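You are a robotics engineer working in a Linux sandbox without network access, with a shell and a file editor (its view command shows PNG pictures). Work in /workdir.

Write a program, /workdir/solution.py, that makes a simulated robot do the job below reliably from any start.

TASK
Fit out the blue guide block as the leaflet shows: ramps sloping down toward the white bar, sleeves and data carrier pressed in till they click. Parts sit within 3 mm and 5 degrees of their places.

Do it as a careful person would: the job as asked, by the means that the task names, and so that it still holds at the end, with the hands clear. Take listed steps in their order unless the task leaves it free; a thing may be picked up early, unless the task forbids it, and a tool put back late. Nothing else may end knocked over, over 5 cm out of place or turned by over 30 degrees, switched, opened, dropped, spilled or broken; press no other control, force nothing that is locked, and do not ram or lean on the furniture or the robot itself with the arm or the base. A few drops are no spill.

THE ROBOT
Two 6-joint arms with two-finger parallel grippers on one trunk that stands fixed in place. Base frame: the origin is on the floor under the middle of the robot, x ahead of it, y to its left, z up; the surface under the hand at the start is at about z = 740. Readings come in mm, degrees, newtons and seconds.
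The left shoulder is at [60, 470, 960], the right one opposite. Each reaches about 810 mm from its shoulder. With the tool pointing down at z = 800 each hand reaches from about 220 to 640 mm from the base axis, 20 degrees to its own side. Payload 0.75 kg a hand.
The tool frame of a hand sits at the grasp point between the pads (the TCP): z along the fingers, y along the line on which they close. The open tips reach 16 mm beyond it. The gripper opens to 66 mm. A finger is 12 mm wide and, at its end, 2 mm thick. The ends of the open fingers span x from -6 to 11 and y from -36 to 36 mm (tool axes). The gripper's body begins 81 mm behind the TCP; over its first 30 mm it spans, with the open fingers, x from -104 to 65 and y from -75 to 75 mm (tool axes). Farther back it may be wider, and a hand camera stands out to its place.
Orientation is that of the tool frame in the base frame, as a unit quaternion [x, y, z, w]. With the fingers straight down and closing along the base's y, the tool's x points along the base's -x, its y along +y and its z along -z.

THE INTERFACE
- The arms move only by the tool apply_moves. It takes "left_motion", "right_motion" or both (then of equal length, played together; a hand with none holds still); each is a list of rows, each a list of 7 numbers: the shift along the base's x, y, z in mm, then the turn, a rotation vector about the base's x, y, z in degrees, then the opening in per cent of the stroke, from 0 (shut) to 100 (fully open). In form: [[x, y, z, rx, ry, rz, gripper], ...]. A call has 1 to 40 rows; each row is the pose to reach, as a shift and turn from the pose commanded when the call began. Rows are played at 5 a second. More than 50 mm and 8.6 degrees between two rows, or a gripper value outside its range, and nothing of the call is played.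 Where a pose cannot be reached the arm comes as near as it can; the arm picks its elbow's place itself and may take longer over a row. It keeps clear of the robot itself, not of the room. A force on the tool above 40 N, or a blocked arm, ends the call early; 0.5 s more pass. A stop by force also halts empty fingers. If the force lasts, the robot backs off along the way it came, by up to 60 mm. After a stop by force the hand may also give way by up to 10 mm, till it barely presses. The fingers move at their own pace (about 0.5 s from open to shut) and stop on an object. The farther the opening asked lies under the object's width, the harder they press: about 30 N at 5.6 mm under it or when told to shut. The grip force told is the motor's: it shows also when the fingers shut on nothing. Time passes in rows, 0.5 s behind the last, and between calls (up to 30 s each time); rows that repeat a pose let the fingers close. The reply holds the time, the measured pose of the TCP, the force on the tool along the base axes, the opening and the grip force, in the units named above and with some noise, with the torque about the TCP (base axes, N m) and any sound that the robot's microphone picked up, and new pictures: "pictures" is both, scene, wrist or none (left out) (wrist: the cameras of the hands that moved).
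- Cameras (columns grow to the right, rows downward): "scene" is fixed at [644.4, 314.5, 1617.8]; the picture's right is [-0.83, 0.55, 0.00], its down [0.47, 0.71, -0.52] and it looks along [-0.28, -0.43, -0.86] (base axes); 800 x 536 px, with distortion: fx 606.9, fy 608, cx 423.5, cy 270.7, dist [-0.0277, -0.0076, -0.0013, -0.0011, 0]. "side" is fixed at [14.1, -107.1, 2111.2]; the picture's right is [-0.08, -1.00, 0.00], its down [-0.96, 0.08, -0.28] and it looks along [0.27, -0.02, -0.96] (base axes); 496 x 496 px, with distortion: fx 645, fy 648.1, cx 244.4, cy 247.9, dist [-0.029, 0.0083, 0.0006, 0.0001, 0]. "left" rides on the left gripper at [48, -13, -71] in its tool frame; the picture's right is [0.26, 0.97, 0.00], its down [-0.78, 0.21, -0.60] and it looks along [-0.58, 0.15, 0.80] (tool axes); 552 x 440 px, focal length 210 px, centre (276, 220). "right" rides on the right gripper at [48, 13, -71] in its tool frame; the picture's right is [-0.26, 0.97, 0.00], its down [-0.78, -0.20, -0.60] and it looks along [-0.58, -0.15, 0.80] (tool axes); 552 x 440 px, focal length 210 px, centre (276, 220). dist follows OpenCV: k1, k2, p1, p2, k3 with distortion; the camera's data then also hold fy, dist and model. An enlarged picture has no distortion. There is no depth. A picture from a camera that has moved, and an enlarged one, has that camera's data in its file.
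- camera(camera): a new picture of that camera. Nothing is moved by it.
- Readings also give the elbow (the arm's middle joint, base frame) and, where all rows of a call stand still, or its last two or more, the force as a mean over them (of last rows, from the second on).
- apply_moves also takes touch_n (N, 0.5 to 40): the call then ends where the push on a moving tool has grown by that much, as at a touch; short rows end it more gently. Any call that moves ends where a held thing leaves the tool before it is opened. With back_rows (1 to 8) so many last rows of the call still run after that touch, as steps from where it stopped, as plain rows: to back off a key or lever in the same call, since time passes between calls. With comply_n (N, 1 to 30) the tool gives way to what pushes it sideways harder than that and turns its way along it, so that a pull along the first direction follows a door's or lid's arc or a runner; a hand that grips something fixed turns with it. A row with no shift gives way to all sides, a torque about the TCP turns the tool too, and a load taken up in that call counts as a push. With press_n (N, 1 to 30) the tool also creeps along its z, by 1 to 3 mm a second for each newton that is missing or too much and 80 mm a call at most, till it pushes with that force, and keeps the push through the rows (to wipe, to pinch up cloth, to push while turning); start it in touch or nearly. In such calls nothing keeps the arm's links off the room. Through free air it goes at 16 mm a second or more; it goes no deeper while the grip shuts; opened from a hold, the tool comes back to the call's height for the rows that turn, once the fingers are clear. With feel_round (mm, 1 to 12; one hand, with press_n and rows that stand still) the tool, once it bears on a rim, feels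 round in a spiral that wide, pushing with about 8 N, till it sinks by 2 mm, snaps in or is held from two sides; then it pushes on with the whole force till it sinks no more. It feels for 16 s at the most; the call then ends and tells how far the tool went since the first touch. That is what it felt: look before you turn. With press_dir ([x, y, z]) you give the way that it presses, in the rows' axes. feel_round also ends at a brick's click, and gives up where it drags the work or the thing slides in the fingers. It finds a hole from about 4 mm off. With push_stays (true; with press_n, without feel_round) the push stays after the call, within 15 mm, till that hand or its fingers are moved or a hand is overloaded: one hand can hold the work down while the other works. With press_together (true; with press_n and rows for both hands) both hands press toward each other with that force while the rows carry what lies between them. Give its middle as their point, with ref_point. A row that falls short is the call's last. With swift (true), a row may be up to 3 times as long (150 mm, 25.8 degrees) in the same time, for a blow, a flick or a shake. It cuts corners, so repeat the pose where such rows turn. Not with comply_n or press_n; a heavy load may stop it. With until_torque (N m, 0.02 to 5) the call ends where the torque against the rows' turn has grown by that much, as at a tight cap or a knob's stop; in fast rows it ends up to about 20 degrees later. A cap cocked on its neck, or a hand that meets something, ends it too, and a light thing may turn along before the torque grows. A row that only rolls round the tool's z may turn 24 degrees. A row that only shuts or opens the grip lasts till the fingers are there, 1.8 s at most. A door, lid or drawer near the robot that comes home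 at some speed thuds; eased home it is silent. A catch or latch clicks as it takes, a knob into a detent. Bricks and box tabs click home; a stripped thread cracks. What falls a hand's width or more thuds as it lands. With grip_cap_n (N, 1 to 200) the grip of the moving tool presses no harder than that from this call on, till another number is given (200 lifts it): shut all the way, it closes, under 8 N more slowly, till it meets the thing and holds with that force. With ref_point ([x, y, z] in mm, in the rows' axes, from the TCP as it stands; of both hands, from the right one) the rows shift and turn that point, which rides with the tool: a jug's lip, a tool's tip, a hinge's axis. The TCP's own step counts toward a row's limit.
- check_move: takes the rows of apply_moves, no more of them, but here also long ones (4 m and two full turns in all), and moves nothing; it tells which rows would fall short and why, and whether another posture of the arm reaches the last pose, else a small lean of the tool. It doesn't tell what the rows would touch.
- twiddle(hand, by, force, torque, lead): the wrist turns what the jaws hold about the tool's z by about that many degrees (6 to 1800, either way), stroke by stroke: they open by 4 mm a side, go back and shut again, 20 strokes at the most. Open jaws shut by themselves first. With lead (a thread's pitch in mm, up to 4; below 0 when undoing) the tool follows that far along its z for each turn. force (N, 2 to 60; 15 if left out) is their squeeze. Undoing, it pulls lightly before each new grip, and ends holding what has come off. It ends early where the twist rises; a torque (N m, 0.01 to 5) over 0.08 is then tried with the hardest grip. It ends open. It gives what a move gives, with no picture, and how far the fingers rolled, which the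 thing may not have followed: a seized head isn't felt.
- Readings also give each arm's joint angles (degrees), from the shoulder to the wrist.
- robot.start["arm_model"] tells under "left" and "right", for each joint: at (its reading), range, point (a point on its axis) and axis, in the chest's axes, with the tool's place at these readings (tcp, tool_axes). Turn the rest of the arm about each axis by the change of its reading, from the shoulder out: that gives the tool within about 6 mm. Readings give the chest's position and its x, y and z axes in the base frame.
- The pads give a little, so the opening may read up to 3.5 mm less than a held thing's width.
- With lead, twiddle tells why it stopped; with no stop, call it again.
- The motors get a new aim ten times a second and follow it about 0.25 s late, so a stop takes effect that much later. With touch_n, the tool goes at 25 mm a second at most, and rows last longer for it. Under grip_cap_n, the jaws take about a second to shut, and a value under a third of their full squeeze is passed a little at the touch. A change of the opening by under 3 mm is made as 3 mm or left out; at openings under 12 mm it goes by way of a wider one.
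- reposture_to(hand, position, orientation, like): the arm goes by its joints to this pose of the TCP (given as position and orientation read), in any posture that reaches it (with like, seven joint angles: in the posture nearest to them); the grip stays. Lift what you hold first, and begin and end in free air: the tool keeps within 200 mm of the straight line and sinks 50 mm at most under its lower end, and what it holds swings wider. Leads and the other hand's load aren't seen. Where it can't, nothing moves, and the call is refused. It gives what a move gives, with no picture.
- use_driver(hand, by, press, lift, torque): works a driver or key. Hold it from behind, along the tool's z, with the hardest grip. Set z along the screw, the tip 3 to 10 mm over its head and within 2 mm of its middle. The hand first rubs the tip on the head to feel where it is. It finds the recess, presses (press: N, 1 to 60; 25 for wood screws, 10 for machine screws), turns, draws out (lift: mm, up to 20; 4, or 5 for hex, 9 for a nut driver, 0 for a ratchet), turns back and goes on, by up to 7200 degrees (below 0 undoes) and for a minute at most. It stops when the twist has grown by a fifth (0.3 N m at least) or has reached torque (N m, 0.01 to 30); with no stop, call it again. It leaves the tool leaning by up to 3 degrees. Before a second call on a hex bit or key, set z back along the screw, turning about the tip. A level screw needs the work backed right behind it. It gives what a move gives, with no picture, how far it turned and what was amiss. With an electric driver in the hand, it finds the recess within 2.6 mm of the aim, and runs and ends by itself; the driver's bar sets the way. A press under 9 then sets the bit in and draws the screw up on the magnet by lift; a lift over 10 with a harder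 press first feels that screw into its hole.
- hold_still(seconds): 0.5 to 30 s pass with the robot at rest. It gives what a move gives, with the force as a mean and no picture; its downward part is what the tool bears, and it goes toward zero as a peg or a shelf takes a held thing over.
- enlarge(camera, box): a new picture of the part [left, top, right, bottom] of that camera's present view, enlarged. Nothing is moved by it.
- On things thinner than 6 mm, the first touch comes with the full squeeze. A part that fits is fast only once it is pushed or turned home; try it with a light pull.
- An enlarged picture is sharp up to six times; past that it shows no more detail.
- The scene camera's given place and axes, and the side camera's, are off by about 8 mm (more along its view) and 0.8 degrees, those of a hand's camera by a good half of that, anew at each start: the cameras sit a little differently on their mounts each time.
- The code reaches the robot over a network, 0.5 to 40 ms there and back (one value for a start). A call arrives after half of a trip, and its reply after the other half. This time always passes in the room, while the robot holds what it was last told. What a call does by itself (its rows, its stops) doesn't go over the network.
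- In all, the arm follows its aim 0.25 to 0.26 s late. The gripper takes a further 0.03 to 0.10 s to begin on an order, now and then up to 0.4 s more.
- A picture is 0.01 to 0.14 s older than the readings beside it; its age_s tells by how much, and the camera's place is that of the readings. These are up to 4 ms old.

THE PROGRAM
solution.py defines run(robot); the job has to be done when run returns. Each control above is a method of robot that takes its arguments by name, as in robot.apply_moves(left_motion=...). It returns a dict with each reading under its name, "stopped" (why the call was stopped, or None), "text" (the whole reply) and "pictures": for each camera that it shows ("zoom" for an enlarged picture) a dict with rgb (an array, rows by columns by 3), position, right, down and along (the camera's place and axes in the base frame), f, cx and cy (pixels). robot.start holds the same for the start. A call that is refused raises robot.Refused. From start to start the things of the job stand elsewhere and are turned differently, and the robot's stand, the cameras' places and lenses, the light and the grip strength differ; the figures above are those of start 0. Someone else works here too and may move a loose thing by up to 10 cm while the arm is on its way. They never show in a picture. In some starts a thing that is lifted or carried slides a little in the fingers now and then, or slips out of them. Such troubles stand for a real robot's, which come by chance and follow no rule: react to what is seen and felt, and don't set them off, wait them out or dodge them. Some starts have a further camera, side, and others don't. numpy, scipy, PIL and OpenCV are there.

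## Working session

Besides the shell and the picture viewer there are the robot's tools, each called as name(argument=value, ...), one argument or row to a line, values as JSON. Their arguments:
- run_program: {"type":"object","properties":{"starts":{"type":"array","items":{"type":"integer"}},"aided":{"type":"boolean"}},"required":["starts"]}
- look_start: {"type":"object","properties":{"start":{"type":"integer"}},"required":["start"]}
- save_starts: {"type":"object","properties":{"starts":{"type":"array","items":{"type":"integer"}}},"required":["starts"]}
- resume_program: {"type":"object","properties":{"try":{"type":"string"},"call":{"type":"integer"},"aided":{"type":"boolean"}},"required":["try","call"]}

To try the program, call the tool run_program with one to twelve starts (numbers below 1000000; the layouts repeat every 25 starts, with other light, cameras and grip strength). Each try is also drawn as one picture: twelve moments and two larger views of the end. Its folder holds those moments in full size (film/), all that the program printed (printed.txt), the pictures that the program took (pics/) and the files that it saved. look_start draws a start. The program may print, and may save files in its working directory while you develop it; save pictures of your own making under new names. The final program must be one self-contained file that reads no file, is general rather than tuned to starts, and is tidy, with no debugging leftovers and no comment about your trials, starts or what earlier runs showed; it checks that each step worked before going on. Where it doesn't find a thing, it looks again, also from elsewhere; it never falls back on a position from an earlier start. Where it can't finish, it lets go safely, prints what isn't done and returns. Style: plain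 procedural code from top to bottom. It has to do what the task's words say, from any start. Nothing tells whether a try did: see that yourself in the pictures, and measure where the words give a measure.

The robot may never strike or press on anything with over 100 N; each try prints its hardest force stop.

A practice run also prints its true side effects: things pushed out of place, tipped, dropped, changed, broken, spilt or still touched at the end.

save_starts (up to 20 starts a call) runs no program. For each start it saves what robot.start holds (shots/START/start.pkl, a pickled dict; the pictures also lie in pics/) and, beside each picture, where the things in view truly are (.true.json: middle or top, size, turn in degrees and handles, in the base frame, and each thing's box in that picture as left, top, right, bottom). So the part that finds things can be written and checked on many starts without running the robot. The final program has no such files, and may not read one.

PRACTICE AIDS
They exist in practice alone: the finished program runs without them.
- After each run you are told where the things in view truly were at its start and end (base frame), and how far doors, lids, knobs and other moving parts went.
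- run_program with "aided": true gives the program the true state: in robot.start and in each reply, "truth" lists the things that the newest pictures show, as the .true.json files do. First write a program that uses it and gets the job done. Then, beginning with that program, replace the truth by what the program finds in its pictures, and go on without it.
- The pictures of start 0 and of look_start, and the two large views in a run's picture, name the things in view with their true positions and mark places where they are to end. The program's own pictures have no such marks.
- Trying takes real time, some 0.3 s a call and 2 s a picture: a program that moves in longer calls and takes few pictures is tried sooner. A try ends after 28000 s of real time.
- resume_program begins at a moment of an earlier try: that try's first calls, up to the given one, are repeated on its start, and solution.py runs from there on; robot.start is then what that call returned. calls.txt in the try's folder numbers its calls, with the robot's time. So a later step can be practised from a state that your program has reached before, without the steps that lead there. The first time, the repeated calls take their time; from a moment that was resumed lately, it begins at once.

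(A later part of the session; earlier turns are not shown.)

```bash
cd /workdir; cat src/d_fit.py src/e_sight.py
```

```text
# ---------------------------------------------------------------- fitting shapes to pictures
# A view is a picture with its lens and its camera's pose ("eye"); "covers" are the (pose, hulls)
# of whatever may stand in the way.


def pixels(view, points):
    """Pixel places and camera-frame places of points of the world."""
    local = carry(inverse(view["eye"]), points)
    return local[..., :2] / np.maximum(local[..., 2:], 1.0) * view["f"] + view["centre"], local


def in_picture(view, points, border=3):
    uv, local = pixels(view, points)
    size = np.array(view["rgb"].shape[1::-1])
    return (local[..., 2] > 15) & ((uv > border) & (uv < size - 1 - border)).all(-1)


def blurred(view, sigma):
    sigma = max(.7, 2 ** (round(2 * np.log2(sigma)) / 2))
    if sigma not in view["blurs"]:
        view["blurs"][sigma] = cv2.GaussianBlur(view["rgb"].astype(np.float32), (0, 0), sigma)
    return view["blurs"][sigma]


def colours_at(image, uv):
    uv = np.asarray(uv, np.float32)
    grid = uv.reshape(len(uv), -1, 2)
    found = cv2.remap(image, grid[..., 0], grid[..., 1], cv2.INTER_LINEAR, borderMode=cv2.BORDER_REPLICATE)
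    return found.reshape(uv.shape[:-1] + image.shape[2:])


def hidden(points, eye, covers, margin):
    """Which points have one of the covers, grown by margin, between them and the eye."""
    result = np.zeros(len(points), bool)
    for T, hulls in covers:
        start, end = carry(inverse(T), points), carry(inverse(T), eye)
        for planes in hulls:
            a = start @ planes[:, :3].T + planes[:, 3] - margin
            b = end @ planes[:, :3].T + planes[:, 3] - margin
            t = a / np.where(abs(a - b) < 1e-9, 1e-9, a - b)
            enter, leave = np.where(a > 0, t, 0).max(1), np.where(b > 0, t, 1).min(1)
            result |= (enter < leave) & ~((a > 0) & (b > 0)).any(1)
    return result


def visible_edges(view, model, T, covers):
    """The edge samples of a model at pose T that the view shows: point, tangent, outward, colour, outline."""
    edges, eye = model["edges"], view["eye"][:3, 3]
    sight = unit(carry(inverse(T), eye) - edges[:, :3])
    first, second = (sight * edges[:, 9:12]).sum(1), (sight * edges[:, 12:15]).sum(1)
    outline = (first > 0) != (second > 0)
    keep = outline | ((edges[:, 15] > 0) & (np.minimum(first, second) > .03))
    keep &= abs((sight * edges[:, 3:6]).sum(1)) < .97
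    keep[keep] = in_picture(view, carry(T, edges[keep, :3]))
    points = carry(T, edges[keep, :3])
    own = [(T, model["hulls"])] if len(model["hulls"]) > 1 else []
    keep[keep] = ~hidden(points, eye, covers, 1.0) & ~hidden(points, eye, own, -.1)
    edges, outline = edges[keep], outline[keep]
    crease = ~outline & (abs(edges[:, 9:12] - edges[:, 12:15]).sum(1) > 0)
    return edges[:, :3], edges[:, 3:6], edges[:, 6:9], edges[:, 16:19] * ~crease[:, None], ~crease


def edge_geometry(view, T, points, tangents, outward):
    """Pixel places, tangents and outward normals of edge samples, and how a nudge of T moves them."""
    uv, local = pixels(view, carry(T, points))
    along = unit(pixels(view, carry(T, points + .1 * tangents))[0] - uv)
    normal = along[:, ::-1] * [-1, 1]
    normal *= np.where(((pixels(view, carry(T, points + .1 * outward))[0] - uv) * normal).sum(1) < 0, -1, 1)[:, None]
    pull = np.c_[normal, -(normal * local[:, :2]).sum(1) / local[:, 2]] * view["f"] / local[:, 2:]
    pull = pull @ view["eye"][:3, :3].T @ T[:3, :3]
    return uv, along, normal, np.c_[pull, np.radians(np.cross(points, pull))]


def contrast(change, colour):
    """How strongly a change of colour (inside minus outside) is the one that is looked for."""
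    signed = (change * colour).sum(-1)
    return np.where(abs(colour).sum(-1) > 0, np.maximum(signed, 0), np.linalg.norm(change, axis=-1))


def edge_candidates(view, uv, along, normal, colour, reach):
    """For each sample the offsets of the three best edges within reach pixels, and their strengths (0 to 1)."""
    step = max(.5, reach / 10)
    s = np.arange(-round(reach / step) - 3, round(reach / step) + 4) * step
    image = blurred(view, 1.2 * step)
    line = uv[:, None] + normal[:, None] * s[:, None]
    profile = sum(colours_at(image, line + k * step * along[:, None]) for k in (-4, -2, 0, 2, 4)) / 5
    response = contrast(profile[:, :-4] - profile[:, 4:], colour[:, None])
    before, here, after = response[:, :-2], response[:, 1:-1], response[:, 2:]
    peaks = np.where((here > before) & (here >= after), here, 0)
    best = np.argsort(-peaks, axis=1)[:, :3]
    before, here, after, peaks = (np.take_along_axis(v, best, 1) for v in (before, here, after, peaks))
    offsets = s[3:-3][best] + step * np.clip(.5 * (before - after) / np.minimum(before - 2 * here + after, -1e-6), -1, 1)
    floor = .045 * view["level"] + 1.2 * view["grain"] / max(1, step)
    return offsets, peaks ** 2 / (peaks ** 2 + floor ** 2) * np.sqrt(peaks / (peaks[:, :1] + 1e-6))


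def no_fit(T):
    return {"pose": T, "info": np.zeros((6, 6)), "share": 0.0, "count": 0}


def worth(found):
    return found["count"] * found["share"] ** 2


def best_of(fits):
    return max(fits, key=worth, default=no_fit(np.eye(4)))


def fit(view, model, guess, spread, covers=(), reach=10.0, prior=None):
    """Fit a model's pose to the edges of a view.

    spread is the covariance of the prior pose, reach how many pixels the edges may be off. Gives
    the pose, the information that the picture holds about it, how many edge samples were found,
    and which share of the visible outline.
    """
    prior = guess if prior is None else prior
    stiffness = np.linalg.inv(spread)
    T, least_reach = guess, max(2.0, .6 * view["f"] / np.linalg.norm(guess[:3, 3] - view["eye"][:3, 3]))
    reach = max(reach, least_reach)
    while True:
        points, tangents, outward, colour, outline = visible_edges(view, model, T, covers)
        if len(points) < 8:
            return no_fit(T)
        uv, along, normal, rates = edge_geometry(view, T, points, tangents, outward)
        offsets, strength = edge_candidates(view, uv, along, normal, colour, reach)
        scale = np.linalg.norm(rates[:, :3], axis=1)
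        finest = np.hypot(.35, .12 * scale)
        step, drawn = np.zeros(6), gap(T, prior)
        for width in (.6, .45, .35, .28, .22, .22):
            sigma = np.maximum(finest, width * reach)[:, None]
            miss = offsets - (rates @ step)[:, None]
            belief = strength * np.exp(-.5 * (miss / sigma) ** 2)
            belief /= belief.sum(1, keepdims=True) + .15
            weight = belief.sum(1) / sigma[:, 0] ** 2 * np.where(outline, .25, .1)
            target = (belief * offsets).sum(1) / (belief.sum(1) + 1e-9)
            info = (rates.T * weight) @ rates
            step = np.linalg.solve(info + stiffness, (rates.T * weight) @ target + stiffness @ drawn)
        T = T @ nudge(step)
        if reach <= least_reach:
            close = (strength * (abs(miss) < 2.2 * finest[:, None])).max(1)
            result = {"pose": T, "info": info, "share": close @ outline / (outline.sum() + 1), "count": close.sum()}
            result["dbg"] = (uv, normal, points, (belief * miss).sum(1) / (belief.sum(1) + 1e-9) / scale, close, colour) #DEV
            return result
        reach = max(least_reach, reach * .65)


def fit_widely(view, model, prior, spread, covers):
    """As fit, but from several first guesses where the prior leaves the edges far off."""
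    points, tangents, outward, _, _ = visible_edges(view, model, prior, covers)
    if len(points) < 8:
        return no_fit(prior)
    rates = edge_geometry(view, prior, points, tangents, outward)[3]
    root = np.linalg.cholesky(spread)
    _, sizes, ways = np.linalg.svd(rates @ root / np.sqrt(len(points)), full_matrices=False)
    reach = np.clip(3.5 * np.linalg.norm(sizes), 3, 14)
    steps = [np.zeros(6)]
    for size, way in zip(sizes[:3], ways):
        if size > 3.5:
            steps = [step + k * root @ way for step in steps for k in (0, -1.3, 1.3)]
    best = best_of(fit(view, model, prior @ nudge(step), spread, covers, reach, prior) for step in steps)
    return best if len(steps) == 1 else fit(view, model, best["pose"], spread, covers, 3, prior)


def sweep(view, model, guess, covers, span, step):
    """Slide a guess sideways by up to span mm to where it meets most edges: the score, the pose, a step in pixels."""
    edges = visible_edges(view, model, guess, covers)
    if len(edges[0]) < 12:
        return 0.0, guess, 0.0
    points, tangents, outward, colour, _ = (v[::len(v) // 70 + 1] for v in edges)
    _, _, normal, rates = edge_geometry(view, guess, points, tangents, outward)
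    stride = step * np.median(np.linalg.norm(rates[:, :3], axis=1))
    slides = np.stack(np.meshgrid(*2 * [np.arange(-span, span + 1e-6, step)], 0), -1).reshape(-1, 3)
    uv = pixels(view, carry(guess, points) + slides[:, None])[0]
    image, across = blurred(view, .35 * stride), max(1, .5 * stride) * normal
    response = contrast(colours_at(image, uv - across) - colours_at(image, uv + across), colour) ** 2
    scores = (response / (response + (.1 * view["level"]) ** 2)).sum(1) / (len(points) + 8)
    return scores.max(), shift(*slides[scores.argmax()]) @ guess, stride


def search(view, model, guesses, covers, span, step, spread, tries=3):
    """The best fit of a model that is known to stand somewhere near one of the guesses."""
    swept = sorted((sweep(view, model, guess, covers, span, step) for guess in guesses), key=lambda s: -s[0])
    return best_of(fit(view, model, T, level_spread(T, *spread), covers, max(3, 1.2 * stride))
                   for _, T, stride in swept[:tries])


def make_view(picture, eye):
    rgb = picture["rgb"]
    rough = rgb[::2, 1:, 1].astype(float) - rgb[::2, :-1, 1]
    return {"rgb": rgb, "eye": eye, "f": picture["f"], "centre": np.array([picture["cx"], picture["cy"]]) - .5,
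            "blurs": {}, "level": np.percentile(rgb[::4, ::4].max(-1), 70),
            "grain": np.minimum(abs(rough), 12).mean()}


def given_eye(picture):
    u, _, v = np.linalg.svd(np.array([picture["right"], picture["down"], picture["along"]]).T)
    return pose(u @ v, picture["position"])

# ---------------------------------------------------------------- looking

LENSES = {}
# One finger, y counted outward from its half of the opening.
FINGER_CORNERS = np.array([[-2, .5, 16], [8.2, .5, 16], [-2, 2, 16], [8.2, 2, 16], [-26, 7, -48], [27, 7, -48],
                           [-8, 13, -10], [12, 13, -10], [-24, 27, -45], [25, 27, -45], [-22, 8, -71], [22, 8, -71],
                           [-22, 27, -71], [22, 27, -71]])


def finger_corners(opening, side):
    return (FINGER_CORNERS + [0, opening / 2, 0]) * [1, side, 1]


def camera_pose(view, values=None):
    values = KNOWN["values"] if values is None else values
    camera = view["camera"]
    if camera in SIDE:
        return tool_pose(camera, view["joints"], values) @ mount(camera, values)
    return view["given"] @ nudge(values[SLOTS[camera]])


def as_view(camera, picture):
    if np.any(picture.get("dist")):
        lens = [np.array([[picture["f"], 0, picture["cx"] - .5], [0, fy, picture["cy"] - .5], [0, 0, 1]])
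                for fy in (picture["fy"], picture["f"])]
        picture = dict(picture, rgb=cv2.undistort(picture["rgb"], lens[0], np.array(picture["dist"]), None, lens[1]))
    view = dict(make_view(picture, None), camera=camera, given=given_eye(picture))
    if camera in SIDE:
        view.update(joints=ARM[camera]["joints"], opening=ARM[camera]["opening"])
    view["eye"] = camera_pose(view)
    return view


def finger_covers(view):
    if view["camera"] not in SIDE:
        return []
    hulls = [hull_planes(finger_corners(view["opening"], side)) for side in (-1, 1)]
    return [(view["eye"] @ inverse(mount(view["camera"], KNOWN["values"])), hulls)]


def learn(view, slots, expected, model, covers, least):
    """Fit a model whose pose follows from the unknowns, and refine these by it. Gives the fit, or None."""
    values, doubt = KNOWN["values"], KNOWN["doubt"]
    eye = view["eye"] = camera_pose(view)

    def apparent(values):
        return eye @ inverse(camera_pose(view, values)) @ expected(values)

    prior = apparent(values)
    rates = slopes(lambda v: gap(prior, apparent(v)), values, slots)
    noise = spread_about(prior, eye, [.5, .5, .5, .12, .12, .12])
    spread = rates @ doubt[np.ix_(slots, slots)] @ rates.T + noise
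    found = fit_widely(view, model, prior, spread, covers)
    if found["count"] < least or found["share"] < .5:
        return None
    blur = noise + np.linalg.inv(found["info"] + 1e-4 * np.linalg.inv(spread))
    seen = np.linalg.solve(found["info"] + 1e-4 * np.linalg.inv(spread),
                           (found["info"] + np.linalg.inv(spread)) @ gap(prior, found["pose"]))
    better = values
    for _ in range(3):
        rates = slopes(lambda v: gap(prior, apparent(v)), better, slots)
        gain = doubt[:, slots] @ rates.T @ np.linalg.inv(rates @ doubt[np.ix_(slots, slots)] @ rates.T + blur)
        better = values + gain @ (seen - gap(prior, apparent(better)) + rates @ (better - values)[slots])
    doubt = doubt - gain @ rates @ doubt[slots]
    KNOWN.update(values=better, doubt=(doubt + doubt.T) / 2)
    view["eye"] = camera_pose(view)
    return dict(found, pose=view["eye"] @ inverse(eye) @ found["pose"])


def see_block(view, covers=(), least=80):
    slots = np.r_[SLOTS["block"], SLOTS[view["camera"]]]
    return learn(view, slots, block_pose, BLOCK, finger_covers(view) + list(covers), least)


def look(robot, camera):
    return as_view(camera, robot.camera(camera=camera)["pictures"][camera])


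def look_closer(robot, camera, point, times):
    """An enlarged view round a point of the world."""
    whole = as_view(camera, LENSES[camera])
    size = np.array(whole["rgb"].shape[1::-1])
    half = size / 2 / times
    middle = np.clip(pixels(whole, point)[0], half, size - half)
    reply = robot.enlarge(camera=camera, box=np.r_[middle - half, middle + half].tolist())
    return as_view(camera, reply["pictures"]["zoom"])
```

```bash
cd /workdir; cat src/f_plan.py src/g_move.py
```

```text
# ---------------------------------------------------------------- room for the hand
# An obstacle is a convex piece, given by its planes in the base frame.

SCENE = {"parts": [], "fixtures": {}, "shunned": [], "hand": "left", "in work": {},
         "fallen": False, "confirmed": False, "pushed": 0.0}
TIP = np.array([3.1, 0.0, 16.0])
HAND_PIECES = [box(-26, 28, -76, 76, -98, -75), box(38, 66, -24, 24, -92, -67),
               prism(28, (-100, -92), (-114, -113), (-100, -137), (-30, -128), (-30, -115)), box(-38, 30, -30, 30, -240, -98)]
BLOCK_BULK = np.vstack([rectangle(0, 0, 190, 83), rectangle(0, 0, 196, 86) + (TABLE_Z - BLOCK_Z) * UP])
STAND_BULK = box(-300, 185, -610, 610, 700, 835)
FIXTURE_BULK = {"leaflet": prism(210, (-97, 0), (97, 0), (46, 267), (40, 267))}
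PART_BULK = {"carrier": np.vstack([ring(19, z, 8) for z in (0, 22)]), "ramp": box(-23.8, 23.8, -8.8, 8.8, 0, 38),
             "flat": box(-23.8, 23.8, -8.8, 8.8, 0, 38), "sleeve": np.vstack([ring(12.7, z, 8) for z in (0, 27)])}
TABLE_AND_WALLS = [np.array([[0, 0, 1, -TABLE_Z]]), np.array([[0, 1, 0, 700.0]]), np.array([[-1, 0, 0, 870.0]])]


def surface_points(corners, spacing):
    points = [corners]
    for a, b, c in corners[ConvexHull(corners).simplices]:
        n = int(np.linalg.norm([b - a, c - a, c - b], axis=1).max() / spacing * 2) + 1
        points += [[a + (b - a) * i / n + (c - a) * j / n for i in range(n + 1) for j in range(n + 1 - i)]]
    points = np.vstack(points)
    first = np.unique((points / spacing).round(), axis=0, return_index=True)[1]
    return points[np.union1d(first, np.arange(len(corners)))]


def hand_points():
    """Points on the shut hand, each with the side to which it goes when the fingers open."""
    finger = surface_points(FINGER_CORNERS, 12)
    body = np.vstack([surface_points(piece, spacing) for piece, spacing in zip(HAND_PIECES, (32, 24, 32, 70))])
    return np.vstack([np.c_[points * [1, side or 1, 1], np.full(len(points), side)]
                      for points, side in ((finger, -1), (finger, 1), (body, 0))])


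HAND_POINTS = hand_points()


def obstacles_but(*parts):
    things = [(block_pose(), BLOCK_BULK), (np.eye(4), STAND_BULK)]
    things += [(T, FIXTURE_BULK[name]) for name, T in SCENE["fixtures"].items()]
    things += [(other["pose"], PART_BULK[other["kind"]]) for other in SCENE["parts"]
               if not any(other is part for part in parts)]
    return TABLE_AND_WALLS + [hull_planes(carry(T, corners)) for T, corners in things]


def clearances(tools, openings, obstacles, load=np.zeros((0, 3))):
    """For each tool pose and each obstacle the room between them, less an allowance that grows from the tips back."""
    local = np.vstack([HAND_POINTS, np.c_[load, np.zeros(len(load))]])
    allowance = np.clip(1 + .05 * (TIP[2] - local[:, 2]), 1, 8).astype(np.float32)
    frames = np.concatenate([tools[:, :3, :3], tools[:, :3, 1:2] * np.reshape(openings, (-1, 1, 1)) / 2], axis=2)
    points = (frames @ local.T + tools[:, :3, 3:]).astype(np.float32)
    room = np.full((len(tools), len(obstacles)), 60.0)
    for i, planes in enumerate(obstacles):
        planes = planes.astype(np.float32)
        near = (carry(np.eye(4), tools[:, :3, 3] - 80 * tools[:, :3, 2]) @ planes[:, :3].T + planes[:, 3]).max(1) < 200
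        room[near, i] = ((planes[:, :3] @ points[near] + planes[:, 3:]).max(1) - allowance).min(1)
    return room


def strain(hand, tools, openings, obstacles):
    """How awkward each of these tool poses is to work in: by lean, joint limits and lack of room."""
    margin = np.minimum(joint_margin(joints_for(hand, tools)), joint_margin(joints_for(hand, raised(tools, 40))))
    lean = np.degrees(np.arccos(np.clip(-tools[:, 2, 2], -1, 1)))
    cost = (lean / 30) ** 2 + 3 * np.maximum(0, 1 - margin / 20) ** 2
    usable = (margin > 2) & (lean < 61) & (abs(tools[:, 2, 1]) < .2)
    room = clearances(tools[usable], np.broadcast_to(openings, len(tools))[usable], obstacles)
    cost[usable] += np.where(room < 0, np.inf, 1.5 * np.maximum(0, 1 - room / 10) ** 2).sum(1)
    for other_hand, T in SCENE["shunned"]:
        alike = (np.linalg.norm(tools[:, :3, 3] - T[:3, 3], axis=1) < 20) & (abs(tools[:, :3, 1] @ T[:3, 1]) > .9)
        cost += (other_hand == hand) * alike * (1 + 2 * ((tools[:, :3, :3] * T[:3, :3]).sum((1, 2)) > 2.85))
    return np.where(usable, cost, np.inf)


# ---------------------------------------------------------------- choosing grips and routes

# The leaflet's steps: what goes where in the block.
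STEPS = ([("carrier", (0, 0))] + [("ramp" if x < 0 else "flat", (x, y)) for x, y in POCKETS]
         + [("sleeve", hole) for hole in CORNER_HOLES])
SPARE_OPENING = 12.0
PINCH = TIP - 5 * UP
ROUND = ("carrier", "sleeve")


def grips(*pinches):
    """Tool poses in a part's frame, the widths held and the drawbacks. A pinch is: axis, middle, width, drawback."""
    frames = {"y": np.eye(3), "x": turn("z", 90), "z": turn("x", 90)}
    flips = (0, 180) if len({axis for axis, *_ in pinches}) > 1 else (0,)
    found = [(pose(frames[axis] @ turn("y", angle) @ turn("z", flip), middle) @ shift(*-PINCH), width, drawback)
             for axis, middle, width, drawback in pinches for flip in flips for angle in np.arange(0, 360, 7.5)]
    return [np.array(column, float) for column in zip(*found)]


def resting(kind, *rotations):
    """The poses in which a part rests on the plane z = 0, with its middle over the origin."""
    corners = SHAPES[kind]["corners"]
    middle = corners[:, 2].max() / 2 * UP
    return [pose(R, -(R @ middle) * [1, 1, 0] - (corners @ R[2]).min() * UP) for R in rotations]


GRIPS = {"carrier": grips(("y", (0, 0, 17.5), 36, 0), ("y", (0, 0, 6.5), 29, 2)),
         "sleeve": grips(("y", (0, 0, 22.5), 24, 0), ("y", (0, 0, 9), 15, 2)),
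         "ramp": grips(("y", (4, 0, 27), 17, 0), ("y", (13, 0, 30), 17, 1), ("x", (0, 0, 22.5), 47, 1),
                       ("z", (12, 0, 19), 38, 1)),
         "flat": grips(("y", (0, 0, 29), 17, 0), ("y", (13, 0, 30), 17, 1), ("x", (0, 0, 29), 47, .5),
                       ("z", (0, 0, 19), 38, 1))}
SPINS = {kind: np.array([pose(turn("z", a)) for a in np.arange(0, 360, step)])
         for kind, step in (("carrier", 10), ("sleeve", 10), ("ramp", 360), ("flat", 180))}
RESTS = {"carrier": resting("carrier", np.eye(3), turn("y", 180), turn("y", 72.4)),
         "sleeve": resting("sleeve", np.eye(3), turn("y", 180), turn("y", 75.2)),
         "flat": resting("flat", np.eye(3), turn("y", 180), turn("x", 90), turn("y", 90)),
         "ramp": resting("ramp", np.eye(3), turn("y", 207), turn("x", 90), turn("x", -90), turn("y", 90),
                         turn("y", -90))}
# How deep a part sits in the block, and how deep it is when the fingers let go.
SEAT_DEPTH = {"carrier": 12.0, "sleeve": 18.0, "ramp": 20.0, "flat": 20.0}
RELEASE_DEPTH = {"carrier": 8.0, "sleeve": 12.5, "ramp": 13.0, "flat": 15.0}
# Bare places on the block's top, where a part can stand while it changes hands or grips.
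WAY_PLACES = [(x, y) for x in (-132, 132) for y in (-32, 0, 32)] + [(x, y) for x in (-22, 22) for y in (-54, 54)]


def seat_pose(kind, place):
    return block_pose() @ shift(*place, -SEAT_DEPTH[kind])


def height_of(kind):
    return PART_BULK[kind][:, 2].max()


def middle_of(kind, T):
    return carry(T, height_of(kind) / 2 * UP)


def spins_freely(kind, T):
    return kind in ROUND and abs(T[2, 2]) > .97


def hold_strains(kind, T, obstacles, twist=0):
    """For each hand, spin and grip the strain of holding a part at T, and the tool's poses.

    With a twist the fingers come down askew by so many degrees, and turn the part as they shut.
    """
    local, widths, drawbacks = GRIPS[kind]
    tools = (T @ SPINS[kind])[:, None] @ local @ shift(*PINCH)
    tools[..., :3, :3] = turn("z", twist) @ tools[..., :3, :3]
    tools = tools @ shift(*-PINCH)
    openings = np.tile(widths, len(tools)) + SPARE_OPENING + abs(twist) / 2
    costs = np.reshape([strain(hand, tools.reshape(-1, 4, 4), openings, obstacles) for hand in SIDE], (2, len(tools), -1))
    return costs + drawbacks + (twist / np.where(widths > 30, 5, 12)) ** 2, tools


def pick_strains(part):
    """As hold_strains, for taking up a part where it lies: by twist, hand, spin and grip."""
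    twists = (0,) if spins_freely(part["kind"], part["pose"]) else (0, -7, 7, -15, 15, -25, 25, -35, 35)
    costs, tools = zip(*(hold_strains(part["kind"], part["pose"], obstacles_but(part), twist) for twist in twists))
    return np.array(costs), np.array(tools), twists


def way_poses(kind, upright, obstacles):
    """Poses on the block's top in which a part can be set down."""
    poses = [block_pose() @ pose(turn("z", angle), (x, y, 0)) @ rest for rest in RESTS[kind][:1 if upright else None]
             for x, y in WAY_PLACES for angle in range(0, 1 if spins_freely(kind, rest) else 360, 30)]
    outline = surface_points(PART_BULK[kind], 12)
    others = obstacles[len(TABLE_AND_WALLS) + 1:]
    return [T for T in poses
            if all((carry(T, outline) @ planes[:, :3].T + planes[:, 3]).max(1).min() > 6 for planes in others)]


def plan_route(part, goal):
    """The easiest way to get a part to the goal, perhaps setting it down once or twice on the way.

    Gives how to take it up, and the stops (poses in the block's frame) with the strain from each of them on.
    """
    kind, obstacles = part["kind"], obstacles_but(part)
    first, tools, twists = pick_strains(part)
    stops = [goal] + way_poses(kind, part["pose"][2, 2] > .9, obstacles)
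    costs = np.array([hold_strains(kind, raised(T, i > 0), obstacles)[0].min(1) for i, T in enumerate(stops)])
    onward = np.r_[0, np.full(len(stops) - 1, np.inf)]
    for _ in range(3):
        by_grip = (costs + onward[:, None, None]).min(0)
        onward[1:] = (costs[1:] + by_grip).min((1, 2)) + 3
    total = first + (costs + onward[:, None, None]).min(0)[:, None]
    twist, hand, spin, grip = np.unravel_index(total.argmin(), total.shape)
    local, width, _ = (column[grip] for column in GRIPS[kind])
    return {"cost": total.min(), "pick": first[twist, hand, spin, grip], "hand": list(SIDE)[hand],
            "tool": tools[twist, spin, grip], "grip": SPINS[kind][spin] @ local, "width": width, "twist": twists[twist],
            "stops": inverse(block_pose()) @ np.array(stops), "onward": onward}


def choose_stop(hand, part):
    """The best of its route's stops for a part as it is held: the stop's number, and the pose in the block's frame.

    A camera that looks toward the block's middle sees more of the block.
    """
    route = part["route"]
    poses = route["stops"][:, None] @ SPINS[part["kind"]]
    tools = raised(block_pose() @ poses.reshape(-1, 4, 4) @ inverse(part["held"]), 1)
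    costs = strain(hand, tools, route["width"] + SPARE_OPENING, obstacles_but(part))
    costs += np.nan_to_num(abs(joints_for(hand, tools) - ARM[hand]["joints"]).sum(1)) / 200
    costs -= (tools[:, :2, 0] * (tools[:, :2, 3] - block_pose()[:2, 3])).sum(1) / 600
    costs = costs.reshape(poses.shape[:2]) + np.minimum(route["onward"], 50)[:, None]
    stop, spin = np.unravel_index(costs.argmin(), costs.shape)
    return (stop, poses[stop, spin]) if np.isfinite(costs.min()) else (None, None)

# ---------------------------------------------------------------- moving
# "aim" is the pose last commanded; the soft joints come to rest "lag" away from it.

FULL_OPENING, TRAVEL_Z = 66.2, 880.0
SLOW_ENDING = (1, .6, .3, .12, .04, .015, .005, .002, 0)
USUAL_LAG = np.array([-.15, .5, 0, 0, .3, 0])


class Setback(Exception):
    """A step did not go as planned."""


def note(reply):
    for hand in SIDE:
        ARM[hand].update(joints=read_joints(hand, reply), readings=list(reply[hand + "_joint angles"]),
                         opening=reply[hand + "_gripper_width"], force=np.array(reply[hand + "_ft_force"]))
    if "snap" in str(reply.get("heard")):
        SCENE["in work"]["clicked"] = True
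    return reply


def tool_now(hand):
    return tool_pose(hand, ARM[hand]["joints"])


def play(robot, hand, aims):
    """Command the tool through these poses."""
    arm = ARM[hand]
    while aims:
        count = (len(aims) - 1) % 16 + 1
        start = arm["aim"]
        rows = [np.r_[T[:3, 3] - start[:3, 3], rotation_vector(T[:3, :3] @ start[:3, :3].T), arm["grip"]].tolist()
                for T in aims[:count]]
        try:
            reply = note(robot.apply_moves(**{hand + "_motion": rows}))
        except robot.Refused as refusal:
            raise Setback(f"a move of the {hand} arm was refused: {refusal}")
        arm["aim"], aims = aims[count - 1], aims[count:]
        if reply["stopped"]:
            arm.update(aim=chain(hand, arm["joints"] - arm["lag"])[0], adrift=True)
            raise Setback(f"the {hand} arm was stopped: {reply['stopped']}")


def aims_along(path, stride=45.0):
    """Poses along a path (a function of 0 to 1), near enough to each other to be rows."""
    count = 1
    while True:
        poses = [path(s) for s in np.linspace(0, 1, count + 1)]
        steps = np.array([gap(a, b) for a, b in zip(poses, poses[1:])])
        excess = max(np.linalg.norm(steps[:, :3], axis=1).max() / stride, np.linalg.norm(steps[:, 3:], axis=1).max() / 7)
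        if excess <= 1:
            return poses[1:]
        count = max(count + 1, int(count * excess))


def straight(start, end, stride=45.0):
    way = gap(start, end)
    return aims_along(lambda s: start @ nudge(s * way), stride)


def aim_for(hand, tool):
    q = joints_for(hand, tool)
    if joint_margin(q) < -8:
        raise Setback(f"the {hand} arm does not reach")
    return chain(hand, q - ARM[hand]["lag"])[0]


def aimed_joints(hand):
    q = unchain(hand, ARM[hand]["aim"])
    if not np.isfinite(q).all():
        ARM[hand]["adrift"] = True
        raise Setback(f"the {hand} arm is at the end of its reach")
    return q


def set_grip(robot, hand, opening):
    ARM[hand]["grip"] = float(np.clip(100 * opening / FULL_OPENING, 0, 100))
    play(robot, hand, [ARM[hand]["aim"]] * 2)


def load_of(hand):
    """The corners of what a hand holds, in the tool's frame."""
    part = ARM[hand]["holds"]
    return carry(part["held"], PART_BULK[part["kind"]]) if part else np.zeros((0, 3))


def nearest_reached(hand, tool):
    """A tool pose, drawn in toward the shoulder where the arm is too short for it."""
    inward = unit((shoulder(hand) - tool[:3, 3]) * [1, 1, 0])
    choices = np.array([shift(*(inward * d)) @ tool for d in range(0, 200, 4)])
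    return choices[np.argmax(joints_for(hand, choices)[:, 2] > LOWEST[2] + 4)]


def height_lacking(hand, tool):
    """How much higher a tool pose has to be for travel."""
    return TRAVEL_Z - carry(tool, np.vstack([HAND_POINTS[:, :3], load_of(hand)]))[:, 2].min()


def aloft(hand, tool):
    """The aim for a tool pose that is raised to the height for travel."""
    return aim_for(hand, nearest_reached(hand, raised(tool, max(0, height_lacking(hand, tool)))))


def lift(robot, hand):
    """Straight up to the height for travel, gently at first."""
    start, here = ARM[hand]["aim"], tool_now(hand)
    lacking = height_lacking(hand, here)
    if lacking > 15:
        freed = raised(start, min(lacking, 30))
        play(robot, hand, straight(start, freed, 15) + straight(freed, aloft(hand, raised(here, lacking + 12))))


def travel(robot, hand, tool):
    """Go to above a tool pose, by the joints, arching up and inward as far as the things on the way ask."""
    lift(robot, hand)
    start, end = aimed_joints(hand), unchain(hand, aloft(hand, tool))
    obstacles, best = obstacles_but(ARM[hand]["holds"]), None
    for shoulder_back, elbow_in in ((0, 0), (5, 0), (14, 10), (24, 22), (36, 36)):
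        arch = np.array([0, -shoulder_back, elbow_in, 0, shoulder_back - elbow_in, 0])
        path = [np.clip(start + (end - start) * np.clip(1.4 * s - .2, 0, 1) + arch * min(1, 5 * s, 5 - 5 * s),
                        np.minimum(LOWEST, np.minimum(start, end)), np.maximum(HIGHEST, np.maximum(start, end)))
                for s in np.linspace(0, 1, 21)]
        tools = np.array([tool_pose(hand, q + ARM[hand]["lag"]) for q in path])
        room = clearances(tools, ARM[hand]["opening"], obstacles, load_of(hand)).min(1)
        if best is None or room[2:-2].min() > best[0]:
            best = room[2:-2].min(), path if shoulder_back else [start, end]
        if best[0] > min(22, room[0] - 2, room[-1] - 2):
            break
    path = np.array(best[1])
    marks = np.linspace(0, 1, len(path))
    play(robot, hand, aims_along(lambda s: chain(hand, [np.interp(s, marks, q) for q in path.T])[0]))


def come_down(robot, hand, aim):
    """Reach an aim from above, each big joint turning the same way every time, so that friction acts the same."""
    arm, q = ARM[hand], unchain(hand, aim)
    if not np.isfinite(q).all():
        raise Setback(f"the {hand} arm does not reach")
    run_up = chain(hand, q - [1.2, 4.5, 2.5, 0, 0, 0])[2] - chain(hand, q)[2]
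    play(robot, hand, straight(arm["aim"], shift(*run_up) @ aim) + [shift(*(run_up * s)) @ aim for s in SLOW_ENDING])
    arm["lag"] = np.clip(arm["joints"] - q, USUAL_LAG - 1.2, USUAL_LAG + 1.2)


def approach(robot, hand, tool):
    """Bring a hand to a tool pose from above."""
    way = gap(tool_now(hand), tool)
    if np.linalg.norm(way[:3]) > 45 or np.linalg.norm(way[3:]) > 15:
        travel(robot, hand, tool)
    come_down(robot, hand, aim_for(hand, tool))


def miss_of(hand, tool, point):
    """How far a point that rides with the tool is from where it would be at this tool pose."""
    return carry(tool, point) - carry(tool_now(hand), point)


def line_up(robot, hand, tool, point, within):
    """Bring a point that rides with the tool to its place at this tool pose, to within so many mm sideways.

    The arm comes to rest a little differently each time, so each miss is corrected less than the last.
    """
    come_down(robot, hand, aim_for(hand, tool))
    for attempt, share in enumerate((1, .6, .5, .4, .4, .4, .4)):
        miss, twist = miss_of(hand, tool, point), np.linalg.norm(gap(tool, tool_now(hand))[3:])
        print("     line_up", attempt, miss, twist.round(2)) #DEV
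        if np.linalg.norm(miss[:2]) < within * (1 + attempt / 6) and abs(miss[2]) < 2.5 and twist < 1.3:
            return
        come_down(robot, hand, aim_for(hand, tool) if twist > 1.3 else shift(*share * miss) @ ARM[hand]["aim"])


def sink(robot, hand, tool, point):
    """Go straight on down to the height of a tool pose. Gives how far above it the tool stays."""
    start, depth = ARM[hand]["aim"], min(0, miss_of(hand, tool, point)[2])
    steps = np.r_[np.linspace(0, .9, int(abs(depth) / 4) + 2)[1:], .97, .99, 1]
    play(robot, hand, [raised(start, depth * s) for s in steps])
    print("     sink", round(depth, 1), miss_of(hand, tool, point), ARM[hand]["force"]) #DEV
    return -miss_of(hand, tool, point)[2]


def facing(azimuth, tilt, roll):
    """The tool's axes when it points down, leans by tilt toward the azimuth and is rolled about its z."""
    return turn("z", azimuth) @ turn("y", 180 - tilt) @ turn("z", roll)


def pointing_at(hand, place, tilt, roll, distance):
    """The tool pose that points at a place from this far, leaning away from the shoulder."""
    return pose(facing(heading(place - shoulder(hand)), tilt, roll), place) @ shift(0, 0, -distance)


def park(robot, hand):
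    spot = pointing_at(hand, np.array([290, 450 * SIDE[hand], 1030]), 0, 0, 0)
    if np.linalg.norm(gap(spot, tool_now(hand))[:3]) > 40:
        travel(robot, hand, spot)


def make_way(robot, hand):
    """Park the other arm, so that this one has the table to itself."""
    park(robot, "left" if hand == "right" else "right")
    SCENE["hand"] = hand


def anchor_aim(robot, hand):
    """Command the pose at which a hand stands in free air, so that the aim is known for certain."""
    arm = ARM[hand]
    arm.update(aim=chain(hand, arm["joints"] - arm["lag"])[0], adrift=False)
    try:
        note(robot.reposture_to(hand=hand, position=arm["aim"][:3, 3].tolist(), like=arm["readings"],
                                orientation=Rotation.from_matrix(arm["aim"][:3, :3]).as_quat().tolist()))
    except robot.Refused as refusal:
        print(refusal)


def take_over(robot):
    note(robot.start)
    LENSES.update(robot.start["pictures"])
    for hand, arm in ARM.items():
        arm.update(lag=USUAL_LAG, grip=100.0, holds=None, adrift=False)
```

```bash
cd /workdir; cat src/h_find.py
```

```text
# ---------------------------------------------------------------- finding things

# What a fit needs to count as a part: the share of its outline, the number of edge samples, and its range of shades.
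LOOKS = {"carrier": (.6, 33, .3, 9), "sleeve": (.55, 48, .3, 9), "ramp": (.68, 55, 0, .55), "flat": (.68, 55, .5, 9)}


def part_covers(view, but=None):
    return finger_covers(view) + [(part["pose"], SHAPES[part["kind"]]["hulls"])
                                  for part in SCENE["parts"] if part is not but]


def covers_in(view, but=None):
    """What may hide a part in a view: the fingers, the other parts, the block and the furniture."""
    return part_covers(view, but) + [(np.eye(4), obstacles_but(*SCENE["parts"])[len(TABLE_AND_WALLS):])]


def from_above(view, z, step):
    """The view laid out on the plane at height z: its points, their colours, and which of them it shows."""
    x, y = np.meshgrid(np.arange(180, 830, step), np.arange(-690, 590, step), indexing="ij")
    points = np.stack([x, y, np.full(x.shape, z)], -1)
    return points, colours_at(blurred(view, .7), pixels(view, points)[0]), in_picture(view, points, 6)


def find_block(view):
    """Look for the block anywhere in a view: a broad blue patch with the block's edges and a white bar at one end."""
    points, image, shown = from_above(view, BLOCK_Z, 5.0)
    blue = cv2.GaussianBlur(1.0 * (shown & (image[..., 2] > 1.6 * image[..., 0] + 8)), (0, 0), 13)
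    middle = points.reshape(-1, 3)[blue.argmax()]
    guesses = [pose(turn("z", angle), middle) for angle in range(0, 180, 4)]
    T = search(view, BLOCK, guesses, part_covers(view), 70, 7, (8, 6, 1, 3), 5)["pose"]
    bars = carry(T, [[[x, y, 0] for y in range(-40, 41, 10)] for x in (-176, 176)])
    white = np.median(colours_at(blurred(view, .7), pixels(view, bars)[0])[..., 0], axis=1)
    if white.max() < max(2 * white.min(), .8 * view["level"]) or not in_picture(view, bars[white.argmax()]).all():
        return False
    before = {name: value.copy() for name, value in KNOWN.items()}
    forget("block", [*T[:2, 3], heading(T[:, 0]) + 180 * white.argmax()])
    if see_block(view, part_covers(view), 250):
        return True
    KNOWN.update(before)
    return False


def find_leaflet(view):
    """The leaflet's board stands beyond the block and faces the robot."""
    guesses = [pose(turn("z", angle), (x, y, TABLE_Z)) for angle in range(-24, 25, 3)
               for x in range(630, 880, 60) for y in range(-390, 270, 60)]
    return search(view, LEAFLET, guesses, covers_in(view), 30, 7.5, (8, 4, .7, 3), 5)


def sites_in(view, z):
    """Places on the plane at height z where edges of several directions meet, as they do round a part."""
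    points, image, shown = from_above(view, z + 15, 2.0)
    across, along = (cv2.Sobel(cv2.GaussianBlur(image, (0, 0), .8), -1, k, 1 - k) / 3 for k in (1, 0))
    weight = shown / ((across ** 2 + along ** 2).sum(-1) + (.12 * view["level"]) ** 2)
    a, b, c = (cv2.GaussianBlur((u * v).sum(-1) * weight, (0, 0), 5.5)
               for u, v in ((across, across), (across, along), (along, along)))
    busy = (a + c) / 2 - np.hypot((a - c) / 2, b)
    peaks = (busy == cv2.dilate(busy, np.ones((13, 13)))) & (busy > .07)
    sites = points[peaks][np.argsort(-busy[peaks])]
    return sites[~hidden(sites, view["eye"][:3, 3], covers_in(view), 0)] - 15 * UP


def convincing(view, kind, found, slack=0.0):
    """Whether a fit has found enough of a part's outline, round a patch of the right shade that is not blue."""
    least_share, least_count, darkest, brightest = LOOKS[kind]
    inner = carry(found["pose"], PART_BULK[kind] * [.6, .6, .3] + .62 * height_of(kind) * UP)
    colour = np.median(colours_at(blurred(view, 2), pixels(view, inner)[0]), axis=0)
    found["shade"] = colour.max() / view["level"], (colour[2] - colour[0]) / (colour[2] + colour[0] + 10) #DEV
    return (found["share"] > least_share - slack and found["count"] > least_count * (1 - 4 * slack)
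            and darkest < colour.max() / view["level"] < brightest and colour[2] < 1.6 * colour[0] + 8)


def new_part(kind, T):
    return {"kind": kind, "pose": T, "seat": None, "clicked": False}


def identify(view, site, kinds, span):
    """The unknown part that explains a site best, or None. One that has fallen over must fit clearly better."""
    covers, candidates = covers_in(view), []
    for kind in kinds:
        known = [middle_of(kind, part["pose"]) for part in SCENE["parts"] if part["kind"] == kind]
        for rests, credit, tilt in ((RESTS[kind][:1], 1, .5), (RESTS[kind][1:], .85, 4))[:1 + SCENE["fallen"]]:
            guesses = [pose(turn("z", angle), site) @ rest for rest in rests
                       for angle in range(0, 1 if spins_freely(kind, rest) else 360, 15)]
            found = search(view, SHAPES[kind], guesses, covers, span, 3, (3, 4, tilt, 6))
            new = all(np.linalg.norm(middle - middle_of(kind, found["pose"])) > 22 for middle in known)
            if new and convincing(view, kind, found):
                candidates.append((credit * worth(found), kind, found))
    if not candidates:
        return None
    _, kind, found = max(candidates, key=lambda candidate: candidate[0])
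    part = new_part(kind, found["pose"])
    part["fit"] = found #DEV
    print("   found", view["camera"], kind, middle_of(kind, found["pose"]), found["pose"][2, :3], round(heading(found["pose"][:, 0])), round(found["share"], 2), round(found["count"])) #DEV
    snap("found", view, [found]) #DEV
    return part


def missing_kinds():
    kinds = [kind for kind, _ in STEPS]
    for part in SCENE["parts"]:
        kinds.remove(part["kind"])
    return sorted(set(kinds))


def over_block(points, margin=0.0):
    return (abs(carry(inverse(block_pose()), points)[..., :2]) < np.array([190, 83]) + margin).all(-1)


def scan(robot, view):
    """Look closely at each unexplained site of a view, and add the missing parts that are found there."""
    sites, closer = sites_in(view, TABLE_Z), None
    if SCENE["fallen"]:
        on_top = sites_in(view, BLOCK_Z)
        sites = np.vstack([sites, on_top[over_block(on_top)]])
    while len(sites) and missing_kinds():
        near = np.flatnonzero(in_picture(closer, sites + 15 * UP, 80)) if closer else []
        chosen = near[0] if len(near) else 0
        site, sites = sites[chosen], np.delete(sites, chosen, axis=0)
        if not len(near):
            distance = np.linalg.norm(site - view["eye"][:3, 3])
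            closer = look_closer(robot, view["camera"], site + 15 * UP, np.clip(2.2 * distance / view["f"], 1.2, 3.5))
        part = identify(closer, site, missing_kinds(), 30)
        if part:
            SCENE["parts"].append(part)
            sites = sites[~hidden(sites + 15 * UP, view["eye"][:3, 3], part_covers(view)[-1:], 5)]


def lose(part):
    SCENE["parts"] = [other for other in SCENE["parts"] if other is not part]


# From where a hand looks at the block (distance, tilt, roll), and over the table (place, tilt, roll).
OVERLOOKS = ((190, 25, 0), (150, 15, 70), (110, 35, -60), (110, 15, -140), (130, 40, 20), (100, 15, 0))
SURVEY_SPOTS = (((470, 130), 25, 150), ((280, 130), 0, -60), ((480, 400), 20, -150), ((560, 280), 30, 150),
                ((300, 330), 0, 60), ((420, 560), 10, 100))


def overlook(robot, hand, distance, tilt, roll):
    """Look down on the block with a hand, and learn from it. Tells whether the block was seen."""
    tool = pointing_at(hand, block_pose()[:3, 3] + [-20, 60 * SIDE[hand], 0], tilt, roll * SIDE[hand], distance)
    travel(robot, hand, nearest_reached(hand, tool))
    view = look(robot, hand)
    return bool(see_block(view, part_covers(view)) or find_block(view))


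def survey_views(robot):
    """Views of the table, one after the other: by the fixed cameras, then by the hands from several places."""
    for hand in SIDE:
        park(robot, hand)
    for camera in LENSES:
        if camera not in SIDE:
            yield look(robot, camera)
    for (x, y), tilt, roll in SURVEY_SPOTS:
        for hand, side in SIDE.items():
            make_way(robot, hand)
            tool = pointing_at(hand, np.array([x, y * side, 960]), tilt, roll * side, 0)
            travel(robot, hand, nearest_reached(hand, tool))
            yield look(robot, hand)


def seek_block(robot):
    if not any(find_block(view) for view in survey_views(robot)):
        raise Setback("the block is not seen")


def seek_parts(robot):
    """Look over the table till no part is missing; in a second round also for parts that have fallen over."""
    for _ in range(2):
        for view in survey_views(robot):
            see_block(view, part_covers(view))
            scan(robot, view)
            if not missing_kinds():
                return
        if SCENE["fallen"]:
            return
        SCENE["fallen"] = True


def calibrate(robot, hand):
    """Learn the errors of an arm and of its camera from several views of the block."""
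    make_way(robot, hand)
    for _ in range(3):
        if sum(overlook(robot, hand, *setting) for setting in OVERLOOKS) >= 5:
            return
        forget(hand)
        seek_block(robot)
        make_way(robot, hand)
    raise Setback(f"the {hand} hand's camera does not make out the block")


def get_bearings(robot):
    """Find the block, calibrate both arms on it, and find the leaflet and the parts."""
    views = [as_view(camera, picture) for camera, picture in LENSES.items()]
    for hand in SIDE:
        anchor_aim(robot, hand)
    seek_block(robot)
    for hand in SIDE:
        calibrate(robot, hand)
    for view in itertools.chain(views, survey_views(robot)):
        see_block(view)
        found = find_leaflet(view)
        if found["share"] > .88 and found["count"] > 75:
            SCENE["fixtures"]["leaflet"] = found["pose"]
            break
    seek_parts(robot)
```

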